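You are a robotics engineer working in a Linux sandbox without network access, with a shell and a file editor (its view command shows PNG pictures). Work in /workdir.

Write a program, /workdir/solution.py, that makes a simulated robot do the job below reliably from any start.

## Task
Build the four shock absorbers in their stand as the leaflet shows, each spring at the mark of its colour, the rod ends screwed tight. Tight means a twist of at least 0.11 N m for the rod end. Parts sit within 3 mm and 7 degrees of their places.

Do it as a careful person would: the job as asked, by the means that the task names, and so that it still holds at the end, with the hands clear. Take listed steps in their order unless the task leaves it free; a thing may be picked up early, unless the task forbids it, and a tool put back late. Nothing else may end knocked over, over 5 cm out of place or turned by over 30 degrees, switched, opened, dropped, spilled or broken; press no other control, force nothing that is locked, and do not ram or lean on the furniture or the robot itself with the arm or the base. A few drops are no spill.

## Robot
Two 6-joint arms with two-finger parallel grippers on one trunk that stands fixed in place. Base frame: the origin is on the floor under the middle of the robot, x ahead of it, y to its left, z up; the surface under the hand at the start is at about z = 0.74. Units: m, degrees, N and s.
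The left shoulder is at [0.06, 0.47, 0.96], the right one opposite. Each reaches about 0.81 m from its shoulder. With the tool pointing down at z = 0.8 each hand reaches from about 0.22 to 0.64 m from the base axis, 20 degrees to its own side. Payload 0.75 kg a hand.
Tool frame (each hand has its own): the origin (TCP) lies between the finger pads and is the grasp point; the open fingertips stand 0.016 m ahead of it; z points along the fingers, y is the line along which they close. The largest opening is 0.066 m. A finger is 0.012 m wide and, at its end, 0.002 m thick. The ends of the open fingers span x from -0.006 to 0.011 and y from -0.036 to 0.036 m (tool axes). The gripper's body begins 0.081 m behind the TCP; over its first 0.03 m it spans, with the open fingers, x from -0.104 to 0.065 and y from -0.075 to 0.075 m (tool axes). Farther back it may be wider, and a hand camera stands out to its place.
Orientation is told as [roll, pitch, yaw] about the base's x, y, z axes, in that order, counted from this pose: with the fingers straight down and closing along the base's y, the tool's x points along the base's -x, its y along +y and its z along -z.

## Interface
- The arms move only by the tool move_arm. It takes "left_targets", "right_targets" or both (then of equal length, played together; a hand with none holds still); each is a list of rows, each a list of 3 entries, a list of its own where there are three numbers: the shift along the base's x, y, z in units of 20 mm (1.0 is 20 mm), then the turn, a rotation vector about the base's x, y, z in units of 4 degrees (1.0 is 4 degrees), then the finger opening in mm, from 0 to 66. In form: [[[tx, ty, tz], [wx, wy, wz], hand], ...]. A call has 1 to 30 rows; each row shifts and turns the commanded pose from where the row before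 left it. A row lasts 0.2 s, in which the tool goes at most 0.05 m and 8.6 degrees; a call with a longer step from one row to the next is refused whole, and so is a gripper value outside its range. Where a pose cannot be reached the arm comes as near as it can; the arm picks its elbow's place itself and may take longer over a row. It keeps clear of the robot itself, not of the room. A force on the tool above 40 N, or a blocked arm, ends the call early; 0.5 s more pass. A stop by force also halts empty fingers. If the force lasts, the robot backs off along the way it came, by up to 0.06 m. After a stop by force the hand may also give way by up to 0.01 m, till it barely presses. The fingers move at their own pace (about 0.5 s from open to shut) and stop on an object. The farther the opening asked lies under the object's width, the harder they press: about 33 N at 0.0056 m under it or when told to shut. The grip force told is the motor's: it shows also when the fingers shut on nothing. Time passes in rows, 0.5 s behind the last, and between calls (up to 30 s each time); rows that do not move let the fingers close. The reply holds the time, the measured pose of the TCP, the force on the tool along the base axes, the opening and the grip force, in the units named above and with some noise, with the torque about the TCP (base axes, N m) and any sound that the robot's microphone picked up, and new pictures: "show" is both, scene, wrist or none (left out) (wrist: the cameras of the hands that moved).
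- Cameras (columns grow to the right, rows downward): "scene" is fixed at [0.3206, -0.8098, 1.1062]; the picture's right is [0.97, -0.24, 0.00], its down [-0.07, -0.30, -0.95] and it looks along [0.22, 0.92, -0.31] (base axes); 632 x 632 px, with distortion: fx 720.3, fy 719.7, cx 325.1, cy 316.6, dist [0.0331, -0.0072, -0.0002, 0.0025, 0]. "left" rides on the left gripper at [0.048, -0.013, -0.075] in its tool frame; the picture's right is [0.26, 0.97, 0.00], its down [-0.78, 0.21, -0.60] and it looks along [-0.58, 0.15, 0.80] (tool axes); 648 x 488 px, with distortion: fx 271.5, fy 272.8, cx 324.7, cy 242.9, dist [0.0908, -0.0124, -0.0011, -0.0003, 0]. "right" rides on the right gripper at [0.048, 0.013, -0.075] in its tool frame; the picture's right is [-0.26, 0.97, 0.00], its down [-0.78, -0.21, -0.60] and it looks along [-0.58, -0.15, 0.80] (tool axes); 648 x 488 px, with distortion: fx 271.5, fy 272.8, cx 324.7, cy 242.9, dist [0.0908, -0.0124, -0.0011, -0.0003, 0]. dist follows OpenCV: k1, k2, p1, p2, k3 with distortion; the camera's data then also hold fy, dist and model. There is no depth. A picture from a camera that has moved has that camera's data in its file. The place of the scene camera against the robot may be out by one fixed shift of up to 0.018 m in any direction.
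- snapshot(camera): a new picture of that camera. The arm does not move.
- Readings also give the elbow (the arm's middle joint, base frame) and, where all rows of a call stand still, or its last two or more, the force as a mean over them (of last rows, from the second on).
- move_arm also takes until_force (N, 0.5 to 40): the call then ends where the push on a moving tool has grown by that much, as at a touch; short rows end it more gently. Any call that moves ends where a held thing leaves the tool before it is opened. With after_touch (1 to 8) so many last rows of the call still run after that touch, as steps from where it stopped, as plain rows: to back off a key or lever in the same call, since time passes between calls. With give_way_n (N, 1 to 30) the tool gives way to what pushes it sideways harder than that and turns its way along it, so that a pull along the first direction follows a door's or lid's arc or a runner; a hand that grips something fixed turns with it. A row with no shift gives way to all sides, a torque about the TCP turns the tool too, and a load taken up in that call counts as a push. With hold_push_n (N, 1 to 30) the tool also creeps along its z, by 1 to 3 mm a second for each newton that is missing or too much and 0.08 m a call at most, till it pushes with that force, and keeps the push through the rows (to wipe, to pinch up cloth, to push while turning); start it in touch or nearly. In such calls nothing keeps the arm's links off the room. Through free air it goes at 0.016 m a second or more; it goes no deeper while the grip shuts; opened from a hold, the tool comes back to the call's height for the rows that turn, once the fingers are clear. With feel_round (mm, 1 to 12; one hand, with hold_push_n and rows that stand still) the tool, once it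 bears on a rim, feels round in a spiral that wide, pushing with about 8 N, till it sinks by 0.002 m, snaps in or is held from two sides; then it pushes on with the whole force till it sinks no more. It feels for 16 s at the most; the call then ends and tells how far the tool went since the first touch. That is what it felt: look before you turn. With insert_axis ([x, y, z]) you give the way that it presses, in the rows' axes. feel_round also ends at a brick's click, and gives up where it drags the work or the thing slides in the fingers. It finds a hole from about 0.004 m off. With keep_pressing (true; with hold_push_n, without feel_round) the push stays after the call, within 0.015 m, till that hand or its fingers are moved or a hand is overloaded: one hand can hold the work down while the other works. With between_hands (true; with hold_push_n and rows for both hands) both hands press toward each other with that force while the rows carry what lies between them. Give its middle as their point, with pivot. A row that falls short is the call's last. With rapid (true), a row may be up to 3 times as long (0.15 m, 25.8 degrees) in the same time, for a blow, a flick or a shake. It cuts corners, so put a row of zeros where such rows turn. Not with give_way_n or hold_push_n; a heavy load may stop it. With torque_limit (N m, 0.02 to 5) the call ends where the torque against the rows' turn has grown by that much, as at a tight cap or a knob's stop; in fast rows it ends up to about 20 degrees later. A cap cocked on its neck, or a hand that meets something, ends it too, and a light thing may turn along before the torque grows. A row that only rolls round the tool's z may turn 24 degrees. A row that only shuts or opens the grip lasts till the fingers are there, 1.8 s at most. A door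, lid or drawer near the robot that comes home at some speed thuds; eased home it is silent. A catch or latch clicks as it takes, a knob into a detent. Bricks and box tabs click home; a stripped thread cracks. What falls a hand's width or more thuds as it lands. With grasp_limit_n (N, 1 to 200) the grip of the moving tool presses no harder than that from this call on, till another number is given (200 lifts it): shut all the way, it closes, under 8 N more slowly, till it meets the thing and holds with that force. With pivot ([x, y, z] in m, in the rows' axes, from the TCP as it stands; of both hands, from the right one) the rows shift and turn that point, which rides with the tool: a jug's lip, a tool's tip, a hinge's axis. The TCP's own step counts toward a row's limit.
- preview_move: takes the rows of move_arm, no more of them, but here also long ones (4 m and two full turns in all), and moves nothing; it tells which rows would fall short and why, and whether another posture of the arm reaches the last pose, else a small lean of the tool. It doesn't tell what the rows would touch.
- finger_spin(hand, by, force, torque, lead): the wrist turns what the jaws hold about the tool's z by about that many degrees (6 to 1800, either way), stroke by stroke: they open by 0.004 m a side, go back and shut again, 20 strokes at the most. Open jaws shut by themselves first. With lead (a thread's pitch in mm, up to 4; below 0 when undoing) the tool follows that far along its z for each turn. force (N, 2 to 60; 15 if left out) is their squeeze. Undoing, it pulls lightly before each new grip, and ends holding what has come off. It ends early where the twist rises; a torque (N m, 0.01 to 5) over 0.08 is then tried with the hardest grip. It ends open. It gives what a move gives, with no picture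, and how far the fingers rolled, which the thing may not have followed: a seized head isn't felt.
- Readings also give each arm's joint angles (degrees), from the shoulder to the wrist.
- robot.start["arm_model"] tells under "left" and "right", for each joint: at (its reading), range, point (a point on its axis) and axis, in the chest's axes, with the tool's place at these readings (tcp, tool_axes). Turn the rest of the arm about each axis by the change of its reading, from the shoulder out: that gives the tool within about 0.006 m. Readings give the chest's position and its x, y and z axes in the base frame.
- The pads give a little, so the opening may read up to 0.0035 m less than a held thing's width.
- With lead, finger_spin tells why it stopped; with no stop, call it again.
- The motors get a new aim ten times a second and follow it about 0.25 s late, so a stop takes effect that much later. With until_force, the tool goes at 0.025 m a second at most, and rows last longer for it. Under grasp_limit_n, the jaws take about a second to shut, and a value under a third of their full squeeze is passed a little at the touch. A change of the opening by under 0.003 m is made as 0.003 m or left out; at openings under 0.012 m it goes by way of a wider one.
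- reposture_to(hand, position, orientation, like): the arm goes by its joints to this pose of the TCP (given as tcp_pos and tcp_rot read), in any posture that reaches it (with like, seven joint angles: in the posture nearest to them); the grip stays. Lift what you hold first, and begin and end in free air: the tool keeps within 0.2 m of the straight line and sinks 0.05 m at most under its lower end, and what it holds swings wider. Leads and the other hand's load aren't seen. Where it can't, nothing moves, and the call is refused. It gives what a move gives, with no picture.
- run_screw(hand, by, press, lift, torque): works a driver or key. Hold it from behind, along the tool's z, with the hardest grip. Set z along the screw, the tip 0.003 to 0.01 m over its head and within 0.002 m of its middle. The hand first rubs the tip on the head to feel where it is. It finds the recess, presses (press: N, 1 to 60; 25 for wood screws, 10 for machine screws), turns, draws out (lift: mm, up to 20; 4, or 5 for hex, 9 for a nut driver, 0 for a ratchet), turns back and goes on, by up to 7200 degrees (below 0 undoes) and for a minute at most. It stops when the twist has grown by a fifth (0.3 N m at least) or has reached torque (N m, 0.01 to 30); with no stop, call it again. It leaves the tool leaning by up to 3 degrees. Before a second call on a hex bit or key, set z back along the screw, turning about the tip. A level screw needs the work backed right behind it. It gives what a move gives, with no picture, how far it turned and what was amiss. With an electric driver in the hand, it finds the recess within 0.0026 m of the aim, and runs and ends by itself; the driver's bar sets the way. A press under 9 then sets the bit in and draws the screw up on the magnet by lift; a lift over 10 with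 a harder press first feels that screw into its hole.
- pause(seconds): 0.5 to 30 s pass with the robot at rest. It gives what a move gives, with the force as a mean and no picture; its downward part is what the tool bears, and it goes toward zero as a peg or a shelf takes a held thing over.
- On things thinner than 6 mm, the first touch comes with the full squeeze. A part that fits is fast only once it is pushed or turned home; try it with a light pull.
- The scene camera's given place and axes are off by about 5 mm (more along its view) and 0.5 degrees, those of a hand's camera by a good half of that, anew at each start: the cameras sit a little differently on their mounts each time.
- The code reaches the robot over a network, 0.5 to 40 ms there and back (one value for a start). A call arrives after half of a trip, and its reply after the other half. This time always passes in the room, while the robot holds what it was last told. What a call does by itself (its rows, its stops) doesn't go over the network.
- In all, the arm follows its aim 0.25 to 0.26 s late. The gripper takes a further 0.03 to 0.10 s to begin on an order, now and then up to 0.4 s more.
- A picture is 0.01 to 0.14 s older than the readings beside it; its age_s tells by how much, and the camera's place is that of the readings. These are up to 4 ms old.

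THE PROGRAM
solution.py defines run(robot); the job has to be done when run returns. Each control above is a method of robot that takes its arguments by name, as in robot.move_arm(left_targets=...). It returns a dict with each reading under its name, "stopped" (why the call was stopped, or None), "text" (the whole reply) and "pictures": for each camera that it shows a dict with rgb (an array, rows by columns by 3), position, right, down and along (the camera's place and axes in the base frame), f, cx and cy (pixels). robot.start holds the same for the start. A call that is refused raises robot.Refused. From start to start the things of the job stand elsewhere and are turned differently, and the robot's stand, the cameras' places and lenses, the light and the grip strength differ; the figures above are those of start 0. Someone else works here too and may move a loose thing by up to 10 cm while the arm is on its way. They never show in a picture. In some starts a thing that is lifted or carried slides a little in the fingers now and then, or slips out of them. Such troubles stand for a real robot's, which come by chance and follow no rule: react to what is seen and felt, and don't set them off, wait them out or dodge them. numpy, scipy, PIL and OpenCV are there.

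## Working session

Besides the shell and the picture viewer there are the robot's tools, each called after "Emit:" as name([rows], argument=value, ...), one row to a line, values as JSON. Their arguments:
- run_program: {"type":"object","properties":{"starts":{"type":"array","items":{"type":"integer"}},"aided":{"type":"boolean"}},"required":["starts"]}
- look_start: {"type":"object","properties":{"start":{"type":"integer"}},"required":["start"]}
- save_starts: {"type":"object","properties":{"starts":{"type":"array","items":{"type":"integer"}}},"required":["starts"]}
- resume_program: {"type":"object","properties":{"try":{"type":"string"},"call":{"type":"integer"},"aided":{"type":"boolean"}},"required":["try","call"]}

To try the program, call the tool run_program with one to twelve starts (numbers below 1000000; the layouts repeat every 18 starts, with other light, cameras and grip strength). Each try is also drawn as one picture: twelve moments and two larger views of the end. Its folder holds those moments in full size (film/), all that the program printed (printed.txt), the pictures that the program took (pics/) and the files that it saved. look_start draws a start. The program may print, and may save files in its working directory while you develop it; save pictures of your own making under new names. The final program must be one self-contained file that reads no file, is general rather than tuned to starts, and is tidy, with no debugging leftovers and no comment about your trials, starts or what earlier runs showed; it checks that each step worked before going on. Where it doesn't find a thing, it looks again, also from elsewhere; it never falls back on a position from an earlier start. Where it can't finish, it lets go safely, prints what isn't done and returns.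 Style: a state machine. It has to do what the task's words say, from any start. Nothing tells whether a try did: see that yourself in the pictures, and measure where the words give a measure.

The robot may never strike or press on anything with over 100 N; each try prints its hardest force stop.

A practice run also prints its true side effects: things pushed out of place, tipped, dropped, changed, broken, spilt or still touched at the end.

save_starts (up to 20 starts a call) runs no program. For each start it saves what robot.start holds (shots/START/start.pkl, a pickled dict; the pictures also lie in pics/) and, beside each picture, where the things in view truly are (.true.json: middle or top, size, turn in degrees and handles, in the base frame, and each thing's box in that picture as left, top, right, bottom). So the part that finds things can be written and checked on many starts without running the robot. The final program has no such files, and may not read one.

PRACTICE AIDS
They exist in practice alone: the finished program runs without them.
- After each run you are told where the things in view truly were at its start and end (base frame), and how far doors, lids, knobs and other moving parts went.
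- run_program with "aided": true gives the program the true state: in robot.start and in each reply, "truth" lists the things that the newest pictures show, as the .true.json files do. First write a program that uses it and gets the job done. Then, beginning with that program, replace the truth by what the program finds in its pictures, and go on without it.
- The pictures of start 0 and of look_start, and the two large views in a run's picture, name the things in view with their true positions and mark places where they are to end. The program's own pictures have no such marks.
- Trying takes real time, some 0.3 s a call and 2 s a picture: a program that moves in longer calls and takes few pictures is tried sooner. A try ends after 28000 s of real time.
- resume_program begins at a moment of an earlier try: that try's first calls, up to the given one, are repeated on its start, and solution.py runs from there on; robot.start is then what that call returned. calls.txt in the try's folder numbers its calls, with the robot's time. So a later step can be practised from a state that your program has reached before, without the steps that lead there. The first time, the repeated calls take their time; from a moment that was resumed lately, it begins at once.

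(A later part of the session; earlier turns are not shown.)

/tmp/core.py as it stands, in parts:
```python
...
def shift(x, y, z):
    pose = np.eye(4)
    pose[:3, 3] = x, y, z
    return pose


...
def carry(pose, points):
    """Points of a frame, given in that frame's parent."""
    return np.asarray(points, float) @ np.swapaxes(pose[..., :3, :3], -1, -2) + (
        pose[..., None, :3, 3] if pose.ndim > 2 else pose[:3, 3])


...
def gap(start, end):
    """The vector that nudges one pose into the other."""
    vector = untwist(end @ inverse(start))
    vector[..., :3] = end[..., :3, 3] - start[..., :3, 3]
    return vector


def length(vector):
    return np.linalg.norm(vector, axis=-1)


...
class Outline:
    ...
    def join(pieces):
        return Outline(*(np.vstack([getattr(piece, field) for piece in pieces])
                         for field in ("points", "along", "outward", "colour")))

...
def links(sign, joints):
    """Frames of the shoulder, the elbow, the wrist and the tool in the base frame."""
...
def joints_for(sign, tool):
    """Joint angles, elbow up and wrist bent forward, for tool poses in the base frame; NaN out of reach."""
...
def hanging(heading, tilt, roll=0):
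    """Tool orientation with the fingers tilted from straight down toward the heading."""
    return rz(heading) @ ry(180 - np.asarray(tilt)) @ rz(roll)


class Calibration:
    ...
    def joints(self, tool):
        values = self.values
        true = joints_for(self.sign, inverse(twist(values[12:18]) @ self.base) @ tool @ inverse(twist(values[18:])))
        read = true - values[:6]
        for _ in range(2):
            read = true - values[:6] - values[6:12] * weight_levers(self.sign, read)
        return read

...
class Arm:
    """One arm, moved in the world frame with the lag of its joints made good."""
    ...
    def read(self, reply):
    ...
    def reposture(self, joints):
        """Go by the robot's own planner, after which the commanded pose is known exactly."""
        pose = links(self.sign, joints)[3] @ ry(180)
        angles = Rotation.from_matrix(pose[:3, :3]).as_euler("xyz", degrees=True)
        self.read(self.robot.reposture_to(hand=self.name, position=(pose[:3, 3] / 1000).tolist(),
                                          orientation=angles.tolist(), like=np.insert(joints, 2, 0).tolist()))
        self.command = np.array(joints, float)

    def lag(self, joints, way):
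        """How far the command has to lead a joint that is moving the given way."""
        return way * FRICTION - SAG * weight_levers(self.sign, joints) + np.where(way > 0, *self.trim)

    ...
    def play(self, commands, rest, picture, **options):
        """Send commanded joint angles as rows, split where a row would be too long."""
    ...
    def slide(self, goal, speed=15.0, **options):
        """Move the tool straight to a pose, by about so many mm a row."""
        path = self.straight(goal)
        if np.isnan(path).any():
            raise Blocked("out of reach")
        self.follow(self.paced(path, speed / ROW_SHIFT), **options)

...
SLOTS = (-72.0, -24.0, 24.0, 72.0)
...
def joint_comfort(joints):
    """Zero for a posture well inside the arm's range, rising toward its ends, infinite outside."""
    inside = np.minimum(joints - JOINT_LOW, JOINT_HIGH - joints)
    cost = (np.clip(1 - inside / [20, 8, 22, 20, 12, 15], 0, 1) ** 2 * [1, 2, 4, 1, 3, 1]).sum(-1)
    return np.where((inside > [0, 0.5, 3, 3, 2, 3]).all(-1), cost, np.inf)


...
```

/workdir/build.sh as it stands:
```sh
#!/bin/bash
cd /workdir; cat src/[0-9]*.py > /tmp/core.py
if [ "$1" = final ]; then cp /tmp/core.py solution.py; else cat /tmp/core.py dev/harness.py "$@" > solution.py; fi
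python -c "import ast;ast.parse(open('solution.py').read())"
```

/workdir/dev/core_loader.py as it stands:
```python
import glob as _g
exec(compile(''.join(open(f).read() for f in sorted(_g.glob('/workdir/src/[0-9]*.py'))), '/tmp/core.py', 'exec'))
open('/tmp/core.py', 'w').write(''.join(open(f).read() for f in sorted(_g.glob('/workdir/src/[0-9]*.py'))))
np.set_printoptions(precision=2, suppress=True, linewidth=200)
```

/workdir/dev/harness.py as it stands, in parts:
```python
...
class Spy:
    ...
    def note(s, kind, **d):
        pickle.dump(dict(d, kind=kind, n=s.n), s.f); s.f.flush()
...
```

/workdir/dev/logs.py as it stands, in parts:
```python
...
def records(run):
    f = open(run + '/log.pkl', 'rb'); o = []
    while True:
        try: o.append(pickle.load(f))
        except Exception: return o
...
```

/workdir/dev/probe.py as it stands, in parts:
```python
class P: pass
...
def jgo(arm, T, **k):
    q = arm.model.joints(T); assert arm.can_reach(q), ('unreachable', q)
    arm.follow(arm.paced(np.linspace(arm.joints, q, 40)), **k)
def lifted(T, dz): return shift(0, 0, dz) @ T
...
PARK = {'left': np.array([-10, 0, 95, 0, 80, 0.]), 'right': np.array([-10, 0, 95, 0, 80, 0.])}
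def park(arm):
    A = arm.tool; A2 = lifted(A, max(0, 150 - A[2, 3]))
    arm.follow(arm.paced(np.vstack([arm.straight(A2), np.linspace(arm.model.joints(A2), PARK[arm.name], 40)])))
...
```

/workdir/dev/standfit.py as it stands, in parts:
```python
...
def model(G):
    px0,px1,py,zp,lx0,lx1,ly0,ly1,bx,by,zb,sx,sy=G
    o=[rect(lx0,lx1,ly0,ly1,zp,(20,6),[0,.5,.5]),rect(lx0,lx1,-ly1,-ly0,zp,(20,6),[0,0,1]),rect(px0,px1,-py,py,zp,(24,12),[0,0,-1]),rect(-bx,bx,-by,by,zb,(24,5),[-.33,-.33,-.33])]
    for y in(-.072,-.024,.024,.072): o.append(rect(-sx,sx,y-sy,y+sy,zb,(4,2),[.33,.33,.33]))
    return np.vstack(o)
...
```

```bash
cd /workdir && cat > /tmp/x.py <<'E'
exec(open('/workdir/dev/logs.py').read())
np.set_printoptions(precision=1,suppress=True,linewidth=220)
p=None
for r in records(sorted(glob.glob('/workdir/runs/*'))[-1]):
    if r['kind']=='m':
        print(r['tag'],r['c'][0][3:],r['q'][0][3:],np.array(r['rot'][0]),'|',r['c'][1][3:],r['q'][1][3:])
E
python /tmp/x.py
```

```text
z+ [-0.  80.  -0.1] [ 0.1 80.  -0.2] [-0.1  0.6  0.1] | [-35.   45.  130.1] [-34.7  45.3 129.7]
z+ [-0.  80.  -0.2] [ 0.1 80.  -0.2] [-0.1  0.6  0. ] | [-35.   45.  130.2] [-34.7  45.3 129.7]
z+ [-0.  80.  -0.3] [ 0.1 80.  -0.4] [-0.1  0.6 -0.1] | [-35.   45.  130.3] [-34.7  45.3 129.9]
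z+ [-0.  80.  -0.4] [ 0.1 80.  -0.4] [-0.1  0.6 -0.1] | [-35.   45.  130.4] [-34.7  45.3 130.1]
z+ [-0.  80.  -0.5] [ 0.1 80.  -0.4] [-0.1  0.6 -0.1] | [-35.   45.  130.5] [-34.7  45.3 130.1]
z+ [-0.  80.  -0.6] [ 0.1 80.  -0.4] [-0.1  0.6 -0.1] | [-35.   45.  130.6] [-34.7  45.3 130.3]
z+ [-0.  80.  -0.7] [ 0.1 80.  -0.5] [-0.1  0.6 -0.3] | [-35.   45.  130.7] [-34.7  45.3 130.4]
z+ [-0.  80.  -0.8] [ 0.1 80.  -0.5] [-0.1  0.7 -0.3] | [-35.   45.  130.8] [-34.7  45.3 130.7]
z+ [-0.  80.  -0.9] [ 0.1 80.  -0.7] [-0.1  0.7 -0.5] | [-35.   45.  130.9] [-34.7  45.3 130.7]
z+ [-0. 80. -1.] [ 0.1 80.  -1. ] [-0.1  0.7 -0.8] | [-35.  45. 131.] [-34.7  45.3 130.9]
z+ [-0.  80.  -1.1] [ 0.1 80.  -1. ] [-0.1  0.7 -0.8] | [-35.   45.  131.1] [-34.7  45.3 130.9]
z+ [-0.  80.  -1.2] [ 0.1 80.  -1.2] [-0.1  0.7 -1.1] | [-35.   45.  131.2] [-34.7  45.2 130.9]
z+ [-0.  80.  -1.3] [ 0.1 80.  -1.2] [-0.1  0.7 -1.1] | [-35.   45.  131.3] [-34.7  45.2 131.2]
z+ [-0.  80.  -1.4] [ 0.1 80.  -1.2] [-0.1  0.7 -1.1] | [-35.   45.  131.4] [-34.7  45.2 131.2]
z+ [-0.  80.  -1.5] [ 0.1 80.  -1.5] [-0.1  0.7 -1.3] | [-35.   45.  131.5] [-34.7  45.2 131.5]
z+ [-0.  80.  -1.6] [ 0.1 80.  -1.5] [-0.1  0.7 -1.3] | [-35.   45.  131.6] [-34.7  45.2 131.5]
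z+ [-0.  80.  -1.7] [ 0.1 80.  -1.5] [-0.1  0.7 -1.3] | [-35.   45.  131.7] [-34.7  45.2 131.5]
z+ [-0.  80.  -1.8] [ 0.1 80.  -1.6] [-0.1  0.7 -1.5] | [-35.   45.  131.8] [-34.7  45.2 131.7]
z+ [-0.  80.  -1.9] [ 0.1 80.  -1.6] [-0.1  0.8 -1.5] | [-35.   45.  131.9] [-34.7  45.2 131.7]
z+ [-0. 80. -2.] [ 0.1 80.  -1.6] [-0.1  0.8 -1.5] | [-35.  45. 132.] [-34.8  45.2 132.1]
z+ [-0.  80.  -2.1] [ 0.1 80.  -1.9] [-0.1  0.8 -1.7] | [-35.   45.  132.1] [-34.8  45.2 132.1]
z+ [-0.  80.  -2.2] [ 0.1 80.  -2.2] [-0.1  0.8 -2. ] | [-35.   45.  132.2] [-34.8  45.2 132.1]
z+ [-0.  80.  -2.3] [ 0.1 80.  -2.2] [-0.1  0.8 -2.1] | [-35.   45.  132.3] [-34.8  45.2 132.3]
z+ [-0.  80.  -2.4] [ 0.1 80.  -2.2] [-0.1  0.8 -2.1] | [-35.   45.  132.4] [-34.8  45.2 132.3]
z+ [-0.  80.  -2.5] [ 0.1 80.  -2.4] [-0.1  0.8 -2.3] | [-35.   45.  132.5] [-34.8  45.1 132.3]
z+ [-0.  80.  -2.6] [ 0.1 80.1 -2.4] [-0.1  0.8 -2.3] | [-35.   45.  132.6] [-34.8  45.1 132.5]
z+ [-0.  80.  -2.7] [ 0.1 80.1 -2.4] [-0.1  0.8 -2.3] | [-35.   45.  132.7] [-34.8  45.1 132.5]
z+ [-0.  80.  -2.8] [ 0.1 80.1 -2.7] [-0.1  0.8 -2.6] | [-35.   45.  132.8] [-34.8  45.1 132.6]
z+ [-0.  80.  -2.9] [ 0.1 80.1 -2.7] [-0.1  0.8 -2.6] | [-35.   45.  132.9] [-34.8  45.1 132.8]
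z+ [-0. 80. -3.] [ 0.1 80.1 -2.7] [-0.1  0.8 -2.6] | [-35.  45. 133.] [-34.8  45.1 132.9]
z- [-0.  80.  -2.9] [ 0.1 80.1 -2.7] [-0.1  0.8 -2.6] | [-35.   45.  132.9] [-34.8  45.1 132.9]
z- [-0.  80.  -2.8] [ 0.1 80.1 -2.7] [-0.1  0.8 -2.6] | [-35.   45.  132.8] [-34.8  45.1 132.9]
z- [-0.  80.  -2.7] [ 0.1 80.1 -2.7] [-0.1  0.8 -2.6] | [-35.   45.  132.7] [-34.8  45.1 132.9]
z- [-0.  80.  -2.6] [ 0.1 80.1 -2.7] [-0.1  0.9 -2.6] | [-35.   45.  132.6] [-34.8  45.1 132.9]
z- [-0.  80.  -2.5] [ 0.1 80.1 -2.7] [-0.1  0.9 -2.6] | [-35.   45.  132.5] [-34.8  45.1 132.5]
z- [-0.  80.  -2.4] [ 0.1 80.1 -2.7] [-0.1  0.9 -2.6] | [-35.   45.  132.4] [-34.8  45.1 132.5]
z- [-0.  80.  -2.3] [ 0.  80.1 -2.7] [-0.1  0.9 -2.6] | [-35.   45.  132.3] [-34.8  45.1 132.5]
z- [-0.  80.  -2.2] [ 0.  80.1 -2.4] [-0.1  0.9 -2.2] | [-35.   45.  132.2] [-34.8  45.1 132.5]
z- [-0.  80.  -2.1] [ 0.  80.1 -2.4] [-0.1  0.9 -2.2] | [-35.   45.  132.1] [-34.8  45.1 132.2]
z- [-0. 80. -2.] [ 0.  80.1 -2.4] [-0.1  0.9 -2.2] | [-35.  45. 132.] [-34.8  45.1 132.2]
z- [-0.  80.  -1.9] [ 0.  80.1 -2.4] [-0.1  0.9 -2.2] | [-35.   45.  131.9] [-34.8  45.1 132.2]
z- [-0.  80.  -1.8] [ 0.  80.1 -1.9] [-0.1  0.9 -1.8] | [-35.   45.  131.8] [-34.8  45.1 132.2]
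z- [-0.  80.  -1.7] [ 0.  80.1 -1.9] [-0.1  0.9 -1.7] | [-35.   45.  131.7] [-34.8  45.1 131.8]
z- [-0.  80.  -1.6] [ 0.  80.2 -1.9] [-0.1  0.9 -1.7] | [-35.   45.  131.6] [-34.8  45.1 131.8]
z- [-0.  80.  -1.5] [ 0.  80.2 -1.9] [-0.1  0.9 -1.7] | [-35.   45.  131.5] [-34.8  45.1 131.8]
y+ [-0.  80.1 -1.5] [ 0.  80.2 -1.9] [-0.1  0.9 -1.7] | [-34.9  44.9 131.4] [-34.8  45.1 131.8]
y+ [-0.  80.2 -1.5] [ 0.  80.2 -1.9] [-0.1  0.9 -1.7] | [-34.7  44.8 131.3] [-34.7  45.1 131.8]
y+ [-0.  80.3 -1.5] [ 0.  80.2 -1.9] [-0.1  0.9 -1.7] | [-34.6  44.7 131.2] [-34.7  45.1 131.8]
y+ [-0.  80.5 -1.5] [ 0.  80.2 -1.9] [-0.1  0.9 -1.7] | [-34.5  44.6 131. ] [-34.6  44.7 131.7]
y+ [-0.  80.6 -1.5] [ 0.  80.2 -1.9] [ 0.   0.9 -1.7] | [-34.4  44.5 130.9] [-34.6  44.7 131.7]
y+ [-0.  80.7 -1.5] [ 0.  80.2 -1.9] [ 0.   0.9 -1.7] | [-34.2  44.4 130.8] [-34.6  44.7 131.7]
y+ [-0.  80.8 -1.5] [ 0.  81.  -1.9] [-0.1  1.9 -1.8] | [-34.1  44.3 130.7] [-34.6  44.7 131.7]
y+ [-0.  80.9 -1.5] [ 0.  81.  -1.9] [-0.1  1.9 -1.8] | [-34.   44.2 130.6] [-33.6  44.4 130.7]
y+ [-0.  81.  -1.5] [ 0.  81.  -1.9] [-0.1  1.9 -1.8] | [-33.8  44.1 130.5] [-33.7  44.3 130.7]
y+ [-0.  81.1 -1.5] [ 0.  81.  -1.9] [-0.1  1.8 -1.8] | [-33.7  44.1 130.4] [-33.7  44.3 130.7]
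y+ [-0.  81.2 -1.5] [ 0.  81.  -1.9] [-0.1  1.8 -1.8] | [-33.6  44.  130.2] [-33.3  44.  130.2]
y+ [-0.  81.4 -1.5] [ 0.  81.  -1.9] [-0.1  1.8 -1.8] | [-33.5  43.9 130.1] [-33.3  44.  130.2]
y+ [-0.  81.5 -1.5] [ 0.  81.1 -1.4] [-0.1  1.9 -1.3] | [-33.3  43.8 130. ] [-33.3  44.  130.2]
y+ [-0.  81.6 -1.5] [ 0.  81.1 -1.3] [-0.1  1.9 -1.2] | [-33.2  43.7 129.9] [-33.3  43.9 130.2]
y+ [-0.  81.7 -1.5] [ 0.  81.4 -1.4] [-0.1  2.2 -1.4] | [-33.1  43.6 129.8] [-33.3  43.9 130.2]
y+ [-0.  81.8 -1.5] [ 0.  81.7 -1.4] [-0.1  2.4 -1.4] | [-32.9  43.5 129.6] [-32.9  43.6 129.7]
y+ [-0.  81.9 -1.5] [ 0.  81.7 -1.4] [-0.1  2.4 -1.4] | [-32.8  43.4 129.5] [-32.9  43.6 129.7]
y+ [-0.  82.  -1.5] [ 0.  81.7 -1.4] [-0.1  2.6 -1.4] | [-32.7  43.3 129.4] [-32.8  43.6 129.7]
y+ [-0.  82.1 -1.5] [ 0.  81.7 -1.4] [-0.1  2.6 -1.4] | [-32.5  43.2 129.3] [-32.8  43.6 129.7]
y+ [-0.1 82.3 -1.5] [ 0.  82.  -1.4] [-0.1  2.8 -1.4] | [-32.4  43.1 129.1] [-32.2  43.  129.2]
y+ [-0.1 82.4 -1.5] [ 0.  82.  -1.4] [-0.1  2.7 -1.4] | [-32.2  43.  129. ] [-32.2  43.2 129.2]
y+ [-0.1 82.5 -1.5] [ 0.  82.  -1.4] [-0.1  2.9 -1.4] | [-32.1  42.9 128.9] [-32.2  43.2 129.2]
y+ [-0.1 82.6 -1.5] [ 0.  82.1 -1.4] [-0.1  2.9 -1.4] | [-32.   42.9 128.8] [-32.2  43.2 129.2]
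y+ [-0.1 82.7 -1.5] [ 0.  82.3 -1.4] [-0.1  3.1 -1.4] | [-31.8  42.8 128.6] [-31.5  43.2 128.5]
y+ [-0.1 82.8 -1.5] [ 0.  82.6 -1.4] [-0.1  3.3 -1.4] | [-31.7  42.7 128.5] [-31.5  43.2 128.5]
y+ [-0.1 82.9 -1.5] [ 0.  82.6 -1.4] [-0.1  3.3 -1.4] | [-31.6  42.6 128.4] [-31.5  43.2 128.5]
y+ [-0.1 83.  -1.5] [ 0.  82.7 -1.4] [-0.1  3.4 -1.4] | [-31.4  42.5 128.3] [-30.8  42.7 128. ]
y+ [-0.1 83.1 -1.4] [ 0.  82.7 -1.4] [-0.1  3.3 -1.4] | [-31.3  42.4 128.1] [-31.   42.6 128.2]
y+ [-0.1 83.3 -1.4] [ 0.  82.9 -1.4] [-0.1  3.5 -1.4] | [-31.1  42.3 128. ] [-31.   42.6 128.2]
y+ [-0.1 83.4 -1.4] [ 0.  83.2 -1.4] [-0.1  4.  -1.4] | [-31.   42.2 127.9] [-31.   42.6 128.2]
Z [-0.1 83.4 -2.8] [ 0.  83.2 -2.9] [-0.2  4.  -2.8] | [-31.   42.2 129.2] [-30.6  42.6 128.6]
Z [-0.1 83.4 -4.2] [ 0.  83.2 -4.3] [-0.3  3.9 -4.2] | [-31.   42.2 130.6] [-30.6  42.5 130. ]
Z [-0.1 83.4 -5.6] [ 0.  83.2 -5.7] [-0.4  3.9 -5.6] | [-31.   42.2 132. ] [-30.5  42.3 131.8]
Z [-0.1 83.4 -6.9] [ 0.  83.2 -6.8] [-0.5  3.9 -6.8] | [-31.   42.2 133.3] [-30.5  42.3 132.5]
Z [-0.1 83.4 -8.3] [ 0.  83.3 -8.2] [-0.6  4.  -8.2] | [-31.   42.2 134.7] [-30.5  42.4 134.2]
Z [-0.1 83.4 -9.7] [ 0.  83.3 -9.8] [-0.7  3.9 -9.7] | [-31.   42.2 136.1] [-30.7  42.6 135.9]
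Z [ -0.1  83.4 -11. ] [  0.   83.3 -11.1] [ -0.8   3.9 -11.1] | [-31.   42.2 137.5] [-30.7  42.  137.4]
Z [ -0.1  83.4 -12.4] [  0.   83.3 -12.5] [ -0.9   3.8 -12.4] | [-31.   42.2 138.8] [-30.5  42.5 138.4]
Z [ -0.1  83.4 -13.8] [  0.   83.3 -14. ] [ -1.    3.8 -13.9] | [-31.   42.2 140.2] [-30.6  42.4 139.8]
Z [ -0.1  83.4 -15.1] [  0.   83.4 -14.9] [ -1.    3.9 -14.9] | [-31.   42.2 141.6] [-30.5  42.4 141.5]
Z [ -0.1  83.4 -16.5] [  0.   83.5 -16.3] [ -1.2   4.  -16.3] | [-31.   42.2 142.9] [-30.3  42.1 142.1]
Z [ -0.1  83.4 -17.9] [  0.   83.5 -17.8] [ -1.3   3.9 -17.7] | [-31.   42.2 144.3] [-30.4  42.1 143.5]
```

```bash
cd /workdir && cat > /tmp/x.py <<'E'
exec(open('/workdir/dev/logs.py').read())
np.set_printoptions(precision=2,suppress=True,linewidth=220)
for run in ('010_start2','010_start3'):
  prev=None
  for r in records('/workdir/runs/'+run):
    if r['kind']=='call': last=r['rep']
    if r['kind']=='m' and r['trial'] in (1,5,9):
        h=r['hand']; sg=1 if h=='right' else -1; r['qr']=np.delete(last[h+'_joint angles'],2)
        if prev and prev['trial']==r['trial']:
            print('%2d'%r['z'],'dc',r['c']-prev['c'],'dq',r['qr']-prev['qr'],'lag',r['c']-r['qr'],r['e'])
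        else: print('ABCD'[r['k']],r['q'])
        prev=r; t=last['clock']
E
python /tmp/x.py
```

```text
B [  44.62   30.43   93.23  -20.6    19.51 -152.07]
 4 dc [-0.04  0.31  0.14 -0.38 -0.44  0.38] dq [ 0.   0.4  0.  -0.4 -0.4  0.4] lag [-0.18 -0.25 -0.2   0.11  0.08  0.2 ] [ 0.   -0.5  -0.33]
 2 dc [-0.04  0.12  0.16 -0.22 -0.28  0.21] dq [ 0.   0.   0.2 -0.1 -0.2  0.1] lag [-0.22 -0.13 -0.24 -0.01  0.    0.31] [-0.01  0.08  0.37]
 2 dc [ 0.01  0.01 -0.02 -0.    0.01  0.01] dq [-0.1  0.1  0.1  0.   0.   0. ] lag [-0.12 -0.22 -0.36 -0.01  0.01  0.31] [-0.23  0.59 -0.35]
 2 dc [ 0.03  0.09 -0.17  0.02  0.08 -0.  ] dq [ 0.   0.   0.  -0.1 -0.1  0. ] lag [-0.09 -0.12 -0.52  0.11  0.19  0.31] [ 0.07  0.79 -0.75]
 2 dc [ 0.08  0.08 -0.14 -0.06  0.08  0.11] dq [ 0.   0.3  0.  -0.1  0.   0.2] lag [-0.01 -0.35 -0.67  0.14  0.27  0.22] [-0.23  1.36 -3.11]
 2 dc [ 0.1  -0.15 -0.44  0.43  0.58 -0.4 ] dq [ 0.   0.   0.   0.3  0.3 -0.3] lag [ 0.09 -0.49 -1.11  0.28  0.55  0.12] [-0.87  2.12 -3.68]
 2 dc [ 0.11 -0.04 -0.76  0.59  0.78 -0.56] dq [ 0.   0.  -0.6  0.6  0.8 -0.5] lag [ 0.21 -0.54 -1.27  0.26  0.54  0.06] [ 0.21  1.66 -1.83]
 0 dc [ 0.17  0.16 -0.29 -0.14  0.17  0.25] dq [ 0.1  0.  -0.3  0.   0.2  0. ] lag [ 0.27 -0.37 -1.26  0.12  0.51  0.31] [ 0.33 -0.15  1.49]
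-2 dc [ 0.02  0.3   0.24 -0.54 -0.51  0.59] dq [ 0.   0.1  0.  -0.2 -0.1  0.5] lag [ 0.29 -0.17 -1.02 -0.22  0.1   0.4 ] [ 0.44 -0.24  2.99]
-4 dc [ 0.02  0.44  0.33 -0.82 -0.72  0.88] dq [ 0.   0.6 -0.1 -0.4 -0.3  0.6] lag [ 0.31 -0.33 -0.59 -0.64 -0.31  0.68] [ 0.51 -0.4   0.14]
B [43.91 32.96 84.81 -8.37 33.44 15.04]
 4 dc [-0.07  0.25  0.11 -0.02 -0.37 -0.01] dq [ 0.   0.2  0.1 -0.1 -0.4  0.1] lag [-0.24 -0.44  0.26 -0.   -0.58  0.12] [-0.03 -0.65  0.28]
 2 dc [-0.06  0.14  0.25 -0.03 -0.39  0.01] dq [-0.1  0.2  0.1  0.  -0.3  0. ] lag [-0.2  -0.5   0.41 -0.03 -0.67  0.13] [0.37 0.16 0.08]
 2 dc [ 0.04 -0.03  0.05 -0.05 -0.02  0.08] dq [ 0.   0.1  0.2 -0.1 -0.1  0.1] lag [-0.16 -0.63  0.26  0.02 -0.59  0.11] [-0.18  1.09 -1.33]
 2 dc [ 0.08  0.03 -0.34 -0.    0.32  0.05] dq [0.  0.  0.1 0.  0.  0. ] lag [-0.08 -0.6  -0.18  0.02 -0.27  0.15] [-0.28  1.19 -1.63]
 2 dc [ 0.08  0.03 -0.4   0.01  0.38  0.03] dq [0.  0.  0.  0.  0.2 0. ] lag [ 0.   -0.57 -0.59  0.03 -0.08  0.18] [-0.71  1.55 -1.95]
 2 dc [ 0.07  0.1  -0.6   0.04  0.5  -0.01] dq [ 0.   0.  -0.5  0.   0.6  0. ] lag [ 0.08 -0.47 -0.69  0.08 -0.18  0.17] [-0.16  1.5  -0.77]
 2 dc [ 0.12  0.2  -0.36 -0.07  0.17  0.14] dq [ 0.   0.3 -0.5  0.   0.3  0.2] lag [ 0.19 -0.57 -0.55  0.01 -0.31  0.11] [ 0.65  0.   -0.47]
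 0 dc [ 0.05  0.06  0.23 -0.11 -0.27  0.16] dq [0. 0. 0. 0. 0. 0.] lag [ 0.25 -0.51 -0.32 -0.1  -0.58  0.27] [0.65 0.   1.13]
-2 dc [ 0.05  0.2   0.31 -0.16 -0.5   0.23] dq [ 0.1  0.3 -0.1 -0.3 -0.4  0.4] lag [ 0.2  -0.61  0.08  0.04 -0.68  0.1 ] [ 0.8  -1.22  1.75]
-4 dc [-0.04  0.1   0.63 -0.14 -0.73  0.14] dq [ 0.1  0.   0.3 -0.1 -0.7  0.1] lag [ 0.06 -0.51  0.42 -0.   -0.71  0.14] [ 1.09 -2.22  2.68]
B [53.87 55.41 45.87 -7.87 40.88 12.23]
 4 dc [-0.01  0.18  0.27 -0.06 -0.45  0.08] dq [ 0.   0.1  0.5 -0.1 -0.5  0.1] lag [-0.2  -0.24 -0.84 -0.22  0.26  0.32] [-0.16 -0.29 -0.32]
 2 dc [ 0.    0.21 -0.09 -0.02 -0.12  0.03] dq [-0.1  0.3  0.   0.  -0.1  0. ] lag [-0.09 -0.33 -0.93 -0.24  0.24  0.35] [-0.7  -0.87 -3.06]
 2 dc [-0.    0.18 -0.95  0.13  0.76 -0.17] dq [ 0.   0.3 -0.5  0.   0.4  0. ] lag [-0.1  -0.45 -1.38 -0.11  0.59  0.18] [-0.32 -0.59 -3.07]
 2 dc [ 0.01  0.04 -0.68  0.09  0.63 -0.12] dq [ 0.   0.  -0.6  0.   0.6  0. ] lag [-0.09 -0.4  -1.46 -0.02  0.63  0.06] [ 0.49 -0.4  -0.37]
 2 dc [ 0.06  0.01 -0.02 -0.06  0.02  0.09] dq [ 0.   0.  -0.1  0.   0.   0. ] lag [-0.03 -0.39 -1.38 -0.08  0.65  0.15] [ 0.59 -0.3  -0.37]
 2 dc [ 0.06 -0.03  0.07 -0.06 -0.02  0.1 ] dq [0.  0.1 0.  0.  0.  0. ] lag [ 0.04 -0.53 -1.32 -0.14  0.62  0.25] [ 0.59 -0.3  -0.37]
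 2 dc [ 0.06 -0.03  0.07 -0.07 -0.02  0.1 ] dq [0. 0. 0. 0. 0. 0.] lag [ 0.1  -0.56 -1.25 -0.21  0.6   0.35] [ 0.59 -0.3  -0.37]
 0 dc [ 0.06  0.06  0.2  -0.1  -0.24  0.15] dq [ 0.   0.   0.  -0.1  0.   0.1] lag [ 0.17 -0.5  -1.05 -0.21  0.36  0.4 ] [ 0.7  -0.21  1.53]
-2 dc [ 0.07  0.13  0.42 -0.16 -0.54  0.22] dq [ 0.1  0.1 -0.1 -0.2 -0.1  0.3] lag [ 0.14 -0.46 -0.53 -0.17 -0.08  0.33] [0.1  0.62 3.14]
-4 dc [-0.03  0.14  0.72 -0.12 -0.86  0.15] dq [ 0.1  0.3  0.   0.  -0.3  0.1] lag [ 0.01 -0.62  0.19 -0.29 -0.64  0.38] [0.21 0.78 1.23]
B [ 44.2   36.13  83.18  11.23  23.82 -15.54]
 4 dc [-0.11  0.2  -0.62 -0.02  0.44 -0.03] dq [ 0.   0.1  0.   0.1  0.  -0.2] lag [-0.08 -0.26 -1.1  -0.2  -0.03  0.09] [-1.7   0.19 -1.49]
 2 dc [-0.12  0.24 -0.44  0.1   0.22 -0.17] dq [-0.1  0.3 -0.4  0.2  0.  -0.2] lag [-0.1  -0.32 -1.14 -0.3   0.19  0.12] [0.32 0.16 0.43]
 2 dc [ 0.04 -0.02  0.04 -0.05 -0.02  0.08] dq [0.  0.  0.  0.  0.1 0. ] lag [-0.06 -0.34 -1.1  -0.36  0.06  0.2 ] [0.32 0.06 0.43]
 2 dc [ 0.03 -0.03  0.06 -0.03 -0.03  0.05] dq [ 0.   0.  -0.1  0.   0.   0. ] lag [-0.03 -0.38 -0.95 -0.39  0.03  0.25] [0.42 0.06 0.53]
 2 dc [ 0.04 -0.04  0.08 -0.04 -0.04  0.07] dq [0. 0. 0. 0. 0. 0.] lag [ 0.01 -0.42 -0.86 -0.43 -0.01  0.32] [0.42 0.06 0.43]
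 2 dc [ 0.04 -0.04  0.08 -0.04 -0.04  0.07] dq [0. 0. 0. 0. 0. 0.] lag [ 0.05 -0.47 -0.78 -0.47 -0.06  0.38] [ 0.42 -0.04  0.43]
 2 dc [ 0.03 -0.06  0.11 -0.03 -0.05  0.04] dq [ 0.   0.   0.  -0.1  0.   0. ] lag [ 0.08 -0.52 -0.67 -0.4  -0.11  0.43] [ 0.42 -0.04  0.43]
 0 dc [ 0.03  0.17  0.21  0.12 -0.38 -0.11] dq [ 0.   0.   0.   0.1 -0.2  0. ] lag [ 0.11 -0.35 -0.46 -0.38 -0.29  0.31] [ 1.15 -0.58  2.65]
-2 dc [ 0.05  0.23  0.59  0.3  -0.81 -0.3 ] dq [ 0.1  0.2  0.2  0.  -0.7  0. ] lag [ 0.06 -0.32 -0.07 -0.08 -0.4   0.01] [ 0.94 -1.43  2.99]
-4 dc [-0.04  0.2   0.72  0.52 -0.9  -0.59] dq [ 0.   0.1  0.8  0.5 -0.9 -0.5] lag [ 0.01 -0.23 -0.15 -0.06 -0.4  -0.08] [-0.66  0.07  0.09]
B [ 53.88  51.94  52.42 -13.45  40.52  22.23]
 4 dc [-0.09  0.25 -0.48  0.15  0.21 -0.22] dq [-0.1  0.2 -0.1  0.  -0.1  0. ] lag [-0.25 -0.49 -0.67  0.03 -0.33 -0.33] [-0.91  0.73 -2.27]
 2 dc [-0.03  0.32 -0.62  0.11  0.28 -0.15] dq [-0.1  0.4 -0.6  0.1  0.2 -0.2] lag [-0.18 -0.57 -0.68  0.04 -0.25 -0.28] [ 1.02  0.11 -0.06]
 2 dc [ 0.09 -0.15  0.28 -0.12 -0.11  0.18] dq [ 0.   0.  -0.1  0.   0.1  0. ] lag [-0.09 -0.72 -0.3  -0.08 -0.46 -0.1 ] [ 1.22 -0.09 -0.06]
 2 dc [ 0.09 -0.22  0.43 -0.14 -0.18  0.21] dq [ 0.   0.   0.4  0.  -0.2  0.1] lag [ 0.   -0.94 -0.27 -0.22 -0.44  0.01] [ 0.37  1.05 -2.98]
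 2 dc [ 0.09 -0.02 -0.55  0.07  0.57 -0.07] dq [0.  0.  0.  0.  0.3 0. ] lag [ 0.1  -0.96 -0.82 -0.15 -0.17 -0.06] [-0.18  1.63 -3.22]
 2 dc [ 0.08  0.2  -1.03  0.15  0.82 -0.17] dq [ 0.   0.  -0.9  0.   0.7  0. ] lag [ 0.18 -0.76 -0.94 -0.   -0.05 -0.23] [1.27 0.7  1.5 ]
 2 dc [ 0.15  0.04  0.22 -0.19 -0.22  0.3 ] dq [ 0.3  0.1  0.  -0.1  0.   0.2] lag [ 0.02 -0.82 -0.73 -0.1  -0.27 -0.13] [-1.53 -1.55  1.72]
 0 dc [-0.22  0.14  0.46  0.03 -0.63 -0.1 ] dq [ 0.   0.   0.   0.  -0.5  0. ] lag [-0.19 -0.68 -0.26 -0.07 -0.4  -0.23] [-0.66 -2.85  4.27]
-2 dc [-0.23 -0.11  1.45 -0.17 -1.35  0.16] dq [-0.2  0.   1.7 -0.2 -1.5  0.1] lag [-0.22 -0.79 -0.51 -0.04 -0.25 -0.17] [-0.81  0.47 -2.56]
-4 dc [-0.04  0.24 -0.47  0.1   0.21 -0.14] dq [0. 0. 0. 0. 0. 0.] lag [-0.26 -0.55 -0.98  0.06 -0.04 -0.31] [-0.51  0.67 -0.76]
B [  52.93   42.64   68.97  -28.81   41.73 -128.58]
 4 dc [-0.04  0.25  0.3  -0.28 -0.5   0.35] dq [ 0.   0.2  0.3 -0.2 -0.4  0.2] lag [ 0.01 -0.13 -0.62  0.33  0.02 -0.57] [-0.64  0.22  0.71]
 2 dc [-0.07  0.26  0.06 -0.14 -0.31  0.15] dq [ 0.   0.4  0.   0.3 -0.2 -0.3] lag [-0.06 -0.26 -0.56 -0.11 -0.1  -0.12] [-1.24  0.3  -2.41]
 2 dc [-0.13 -0.09 -0.33  0.3   0.31 -0.46] dq [-0.1  0.   0.   0.3  0.  -0.5] lag [-0.09 -0.35 -0.89 -0.11  0.21 -0.08] [-0.97 -0.39 -2.74]
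 2 dc [-0.06 -0.03 -0.5   0.32  0.44 -0.45] dq [ 0.   0.1  0.   0.3  0.2 -0.4] lag [-0.15 -0.48 -1.39 -0.09  0.45 -0.13] [-1.32 -0.89 -3.18]
 2 dc [-0.05  0.07 -0.78  0.4   0.6  -0.57] dq [-0.1  0.  -0.9  0.4  0.7 -0.7] lag [-0.1  -0.42 -1.27 -0.09  0.35 -0.  ] [0.58 0.01 1.12]
 2 dc [ 0.05  0.01  0.21 -0.14 -0.17  0.21] dq [ 0.   0.  -0.1  0.   0.   0. ] lag [-0.05 -0.41 -0.96 -0.23  0.18  0.21] [0.7  0.12 1.34]
 2 dc [ 0.05 -0.    0.28 -0.17 -0.22  0.26] dq [ 0.   0.   0.  -0.1  0.   0.2] lag [ 0.   -0.41 -0.68 -0.3  -0.04  0.27] [0.91 0.1  1.44]
 0 dc [ 0.07  0.14  0.44 -0.35 -0.48  0.5 ] dq [ 0.   0.   0.2 -0.3 -0.4  0.5] lag [ 0.07 -0.27 -0.44 -0.35 -0.12  0.27] [1.57 0.31 3.21]
-2 dc [ 0.12  0.18  0.73 -0.57 -0.75  0.81] dq [ 0.1  0.2  0.6 -0.6 -0.7  0.9] lag [ 0.09 -0.29 -0.31 -0.32 -0.16  0.19] [0.29 0.53 0.64]
-4 dc [-0.01  0.1   0.36 -0.26 -0.4   0.33] dq [ 0.   0.3  0.  -0.2 -0.2  0.2] lag [ 0.08 -0.49  0.05 -0.38 -0.37  0.32] [0.47 0.62 0.11]
```

```bash
cd /workdir && cat > dev/p4.py <<'E'
RESUME = None
def setup(spy):
    st = P(); st.arms = {h: Arm(spy, h, shift(-486, -11, -749)) for h in ('left', 'right')}
    for a in st.arms.values(): a.reposture(PARK[a.name])
    return st
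def stage(st, spy, L, R, ck):
    v = int(spy.start['left_tcp_pos'][0] * 1e4) + int(spy.start['left_tcp_pos'][1] * 1e4)
    rng = np.random.default_rng(v); point = np.array([4.4, 0, 18.])
    for trial in range(12):
        a = (L, R)[trial // 6]; s = a.sign; k = trial % 3
        if trial == 6: park(L)
        while True:
            G = shift(0, rng.choice(SLOTS), 110) @ hanging(s * rng.uniform(10, 70), rng.uniform(25, 40), rng.choice([0, 180]))
            if np.isfinite(joint_comfort(a.model.joints(G))) and np.isfinite(joint_comfort(a.model.joints(lifted(G, 50)))): break
        jgo(a, lifted(G, 50)); a.slide(lifted(G, 12), 12, rest=1)
        q = a.model.joints(G); sink = a.model.joints(lifted(G, -5)) - q; way = np.where(sink > 0, 1., -1.)
        back = -way * np.array([.2, .35, .45, .3, .3, .3])
        aim = links(s, q + a.lag(q, way))[3]; E = []
        for i in range(7):
            c = joints_for(s, aim); b = c + back - 2 * way * np.array([.15, .9, .46, .25, .3, .15])
            if k == 2:
                b = c.copy(); b[[0, 2]] -= way[[0, 2]] * [.5, 1.4]; b[1] -= way[1] * 1.0
                W = links(s, b)[2][:3, 3] - links(s, c)[2][:3, 3]; b = joints_for(s, shift(*W) @ aim)
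            a.play(np.array([a.command, b, b, (b + 3 * c) / 4, c]), 1, False)
            e = carry(a.tool, point) - carry(G, point); E.append(e)
            spy.note('m', k=k, hand=a.name, e=e, q=a.joints.copy(), c=a.command.copy(), G=G, trial=trial, z=0)
            if k: aim = shift(*-e) @ aim
        if k == 0: E = [e - np.mean(E, 0) for e in E]
        for z in (2, 4, 8):
            a.play(np.array([a.command, joints_for(s, shift(0, 0, -z) @ aim @ shift(0,0,0) if k == 0 else shift(*e) @ shift(0, 0, -z) @ aim)]), 1, False); E.append(carry(a.tool, point) - carry(G, point) - e + [0, 0, z])
        print('RIT'[k], a.name[0], ' '.join('%.1f' % length(e[:2]) for e in E), '| z', ' '.join('%.1f' % e[2] for e in E), gap(G, a.tool)[3:])
E
./build.sh dev/probe.py dev/p4.py
```

```text
(no output)
```

Emit:
run_program(starts=[0,2], aided=true)

```text
start 0: the program ran to its end; ended at 244 s after 148 calls; force stops 0; side effects: none; picture: runs/013_start0/film.png
truly, at the start (base frame, m): shock damper middle [0.489, 0.146, 0.766], turned -90.0 degrees; preload collar middle [0.389, 0.193, 0.753], turned -85.0 degrees; coil spring middle [0.572, -0.075, 0.778], turned -75.0 degrees; spring cup middle [0.386, 0.033, 0.756], turned 118.0 degrees; shock damper middle [0.489, 0.194, 0.766], turned -90.0 degrees; preload collar middle [0.561, 0.03, 0.753], turned 138.0 degrees; coil spring middle [0.552, -0.172, 0.778], turned -90.0 degrees; spring cup middle [0.354, -0.019, 0.756], turned -120.0 degrees; shock damper middle [0.489, 0.242, 0.766], turned -90.0 degrees; preload collar middle [0.393, 0.247, 0.753], turned 37.0 degrees; coil spring middle [0.552, -0.22, 0.778], turned -90.0 degrees; spring cup middle [0.622, -0.211, 0.756], turned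 -2.0 degrees; shock damper middle [0.489, 0.29, 0.766], turned -90.0 degrees; preload collar middle [0.372, 0.29, 0.753], turned -90.0 degrees; coil spring middle [0.525, -0.285, 0.778], turned 163.0 degrees; spring cup middle [0.478, -0.342, 0.747], turned -9.0 degrees
truly, at the end (base frame, m): shock damper middle [0.489, 0.146, 0.766], turned -90.0 degrees; preload collar middle [0.389, 0.193, 0.753], turned -85.0 degrees; coil spring middle [0.572, -0.075, 0.778], turned -75.0 degrees; spring cup middle [0.386, 0.033, 0.756], turned 118.0 degrees; shock damper middle [0.489, 0.194, 0.766], turned -90.0 degrees; preload collar middle [0.561, 0.03, 0.753], turned 138.0 degrees; coil spring middle [0.552, -0.172, 0.778], turned -90.0 degrees; spring cup middle [0.354, -0.019, 0.756], turned -120.0 degrees; shock damper middle [0.489, 0.242, 0.766], turned -90.0 degrees; preload collar middle [0.393, 0.247, 0.753], turned 37.0 degrees; coil spring middle [0.552, -0.22, 0.778], turned -90.0 degrees; spring cup middle [0.622, -0.211, 0.756], turned -2.0 degrees; shock damper middle [0.489, 0.29, 0.766], turned -90.0 degrees; preload collar middle [0.372, 0.29, 0.753], turned -90.0 degrees; coil spring middle [0.525, -0.285, 0.778], turned 163.0 degrees; spring cup middle [0.478, -0.342, 0.747], turned -9.0 degrees
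CK setup 2
R l 1.6 1.1 0.6 0.4 1.1 1.1 1.7 0.1 0.7 1.4 | z -1.3 1.5 -0.5 -0.6 1.0 1.1 -1.2 1.9 3.8 4.4 [-0.19 -0.03 -0.34]
I l 0.6 1.5 0.6 2.1 1.4 2.8 1.9 0.6 0.4 0.6 | z -0.5 -1.5 2.6 -0.2 -1.2 0.7 -1.3 0.3 1.2 0.5 [-0.02 -0.18  0.25]
T l 1.5 1.4 3.3 2.9 1.3 2.7 2.1 0.5 0.9 1.1 | z -1.1 -1.9 0.9 -0.7 -2.7 -3.3 2.9 2.0 3.7 3.7 [-0.05  0.16  0.14]
R l 1.3 0.5 1.4 1.0 1.4 1.9 1.2 1.3 1.1 1.1 | z 0.1 0.4 -1.8 0.3 -1.7 2.6 0.1 -2.8 -0.9 2.5 [ 0.14  0.2  -0.06]
I l 1.1 1.0 2.8 2.1 3.3 0.7 0.6 0.2 0.2 0.7 | z -0.8 -0.2 -3.8 -1.1 4.5 -0.3 -0.6 -0.1 0.3 0.8 [0.1  0.04 0.15]
T l 0.8 2.1 1.1 0.4 1.5 0.4 1.6 0.2 0.6 1.9 | z -0.4 -4.4 -1.6 0.3 2.4 0.2 -2.0 1.8 3.8 5.5 [ 0.12  0.06 -0.34]
R r 0.1 0.1 1.0 1.4 0.9 1.2 0.7 0.7 0.6 0.5 | z 1.0 0.3 0.4 0.2 0.7 -1.2 -1.4 -1.8 0.2 1.8 [0.14 0.23 0.3 ]
I r 2.9 0.9 1.9 1.0 0.8 1.4 3.2 0.1 0.7 2.2 | z -0.9 -1.0 1.7 -0.3 -2.2 1.8 -5.5 2.0 1.5 4.4 [0.02 0.19 0.34]
T r 3.2 1.1 1.3 1.4 1.6 2.4 1.9 0.8 0.7 1.4 | z -1.5 -4.4 -0.5 -3.1 -1.6 5.3 -2.8 2.1 3.9 6.5 [0.03 0.2  0.25]
R r 0.5 0.8 2.3 1.8 2.7 3.1 1.3 0.7 0.3 0.7 | z 1.8 1.7 0.6 1.4 -2.6 -3.1 0.4 -0.7 1.2 1.0 [ 0.21  0.49 -0.26]
I r 1.7 1.4 1.7 2.1 1.2 1.0 4.2 0.2 0.3 0.7 | z 0.0 0.1 3.0 -2.9 -0.7 1.7 -1.2 1.5 0.7 -1.6 [-0.46  0.15 -0.25]
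T r 2.0 1.7 0.9 0.3 0.8 1.6 1.1 0.1 0.4 0.6 | z 1.2 -4.7 1.4 -0.7 1.5 -3.9 2.4 1.8 3.5 2.4 [-0.11  0.25 -0.04]
CK end 148

start 2: the program ran to its end; ended at 251 s after 148 calls; force stops 0; side effects: none; picture: runs/013_start2/film.png
truly, at the start (base frame, m): shock damper middle [0.439, 0.146, 0.766], turned -90.0 degrees; preload collar middle [0.308, 0.012, 0.753], turned 11.0 degrees; coil spring middle [0.515, -0.042, 0.778], turned -107.0 degrees; spring cup middle [0.327, -0.094, 0.756], turned 4.0 degrees; shock damper middle [0.439, 0.194, 0.766], turned -90.0 degrees; preload collar middle [0.327, 0.116, 0.753], turned 14.0 degrees; coil spring middle [0.523, -0.102, 0.778], turned 124.0 degrees; spring cup middle [0.33, -0.135, 0.756], turned 120.0 degrees; shock damper middle [0.439, 0.242, 0.766], turned -90.0 degrees; preload collar middle [0.358, 0.246, 0.753], turned -42.0 degrees; coil spring middle [0.462, -0.21, 0.778], turned -129.0 degrees; spring cup middle [0.384, -0.225, 0.756], turned 57.0 degrees; shock damper middle [0.439, 0.29, 0.766], turned -90.0 degrees; preload collar middle [0.291, 0.271, 0.753], turned 79.0 degrees; coil spring middle [0.455, -0.314, 0.769], turned 5.0 degrees; spring cup middle [0.562, -0.314, 0.747], turned -42.0 degrees
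truly, at the end (base frame, m): shock damper middle [0.439, 0.146, 0.766], turned -90.0 degrees; preload collar middle [0.308, 0.012, 0.753], turned 11.0 degrees; coil spring middle [0.515, -0.042, 0.778], turned -107.0 degrees; spring cup middle [0.327, -0.094, 0.756], turned 4.0 degrees; shock damper middle [0.439, 0.194, 0.766], turned -90.0 degrees; preload collar middle [0.327, 0.116, 0.753], turned 14.0 degrees; coil spring middle [0.523, -0.102, 0.778], turned 124.0 degrees; spring cup middle [0.33, -0.135, 0.756], turned 120.0 degrees; shock damper middle [0.439, 0.242, 0.766], turned -90.0 degrees; preload collar middle [0.358, 0.246, 0.753], turned -42.0 degrees; coil spring middle [0.462, -0.21, 0.778], turned -129.0 degrees; spring cup middle [0.384, -0.225, 0.756], turned 57.0 degrees; shock damper middle [0.439, 0.29, 0.766], turned -90.0 degrees; preload collar middle [0.291, 0.271, 0.753], turned 79.0 degrees; coil spring middle [0.455, -0.314, 0.769], turned 5.0 degrees; spring cup middle [0.562, -0.314, 0.747], turned -42.0 degrees
CK setup 2
R l 0.8 0.7 0.4 0.6 0.1 0.4 0.5 1.0 1.0 0.6 | z 0.2 0.1 -0.1 -1.2 0.4 0.1 0.6 -0.6 -0.5 -0.4 [ 0.09 -0.28  0.  ]
I l 1.9 1.1 0.2 1.3 0.9 0.7 0.9 0.6 0.5 0.5 | z 1.5 -0.6 0.5 -0.6 0.0 0.5 -1.0 0.3 -0.3 0.6 [ 0.02 -0.11 -0.18]
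T l 0.7 0.7 0.9 0.3 0.4 1.0 0.8 0.5 0.8 0.5 | z -0.1 -0.9 -1.0 -0.8 0.6 -1.1 2.2 0.4 1.0 1.1 [ 0.21 -0.18 -0.19]
R l 0.8 0.5 0.7 0.2 0.4 0.5 0.7 0.3 0.3 1.1 | z -1.0 0.5 0.1 -0.2 -0.3 0.5 0.2 0.4 0.0 0.0 [0.33 0.01 0.02]
I l 0.6 0.9 0.5 0.9 0.6 1.1 0.5 0.2 0.3 0.1 | z 0.8 0.7 -0.3 -1.5 1.5 0.4 -0.8 0.4 0.8 0.4 [-0.  -0.4 -0.3]
T l 0.5 1.7 0.9 1.4 1.2 1.5 1.7 0.1 0.2 0.7 | z 0.4 -1.1 0.3 1.0 -2.2 -1.2 2.0 1.6 1.2 0.6 [-0.23  0.13  0.16]
R r 0.4 0.1 0.3 0.4 0.5 0.7 0.6 0.4 0.2 0.3 | z 0.1 -0.1 -0.7 -0.3 0.5 0.3 0.4 -0.0 -0.0 -0.1 [0.26 0.2  0.22]
I r 2.2 1.8 0.1 0.3 1.6 1.1 1.6 0.0 0.8 1.1 | z 1.0 -2.6 1.4 -2.0 2.7 -0.8 -2.5 1.1 1.6 2.5 [-0.16 -0.09  0.37]
T r 0.4 0.4 0.9 0.8 0.9 1.3 0.6 0.2 0.4 0.3 | z 0.4 -1.0 -1.1 0.9 0.3 -3.0 1.2 1.8 1.8 2.4 [-0.01  0.06  0.2 ]
R r 0.6 1.0 0.4 0.4 0.8 1.5 1.1 0.2 0.8 0.8 | z -1.0 1.4 0.8 0.5 -1.8 -2.4 2.6 -0.4 0.0 -1.2 [ 0.11  0.11 -0.05]
I r 0.7 1.0 0.8 1.7 1.1 0.7 2.3 0.3 0.4 1.9 | z -0.3 -1.4 -1.4 2.5 -0.6 0.6 -3.5 -0.6 0.5 2.9 [-0.05  0.21 -0.4 ]
T r 1.1 0.9 1.1 0.3 0.7 0.2 0.8 0.2 0.9 1.1 | z 0.6 -2.3 -0.1 -0.8 -0.0 -0.4 -1.4 1.7 3.9 4.7 [ 0.11  0.05 -0.07]
CK end 148
```

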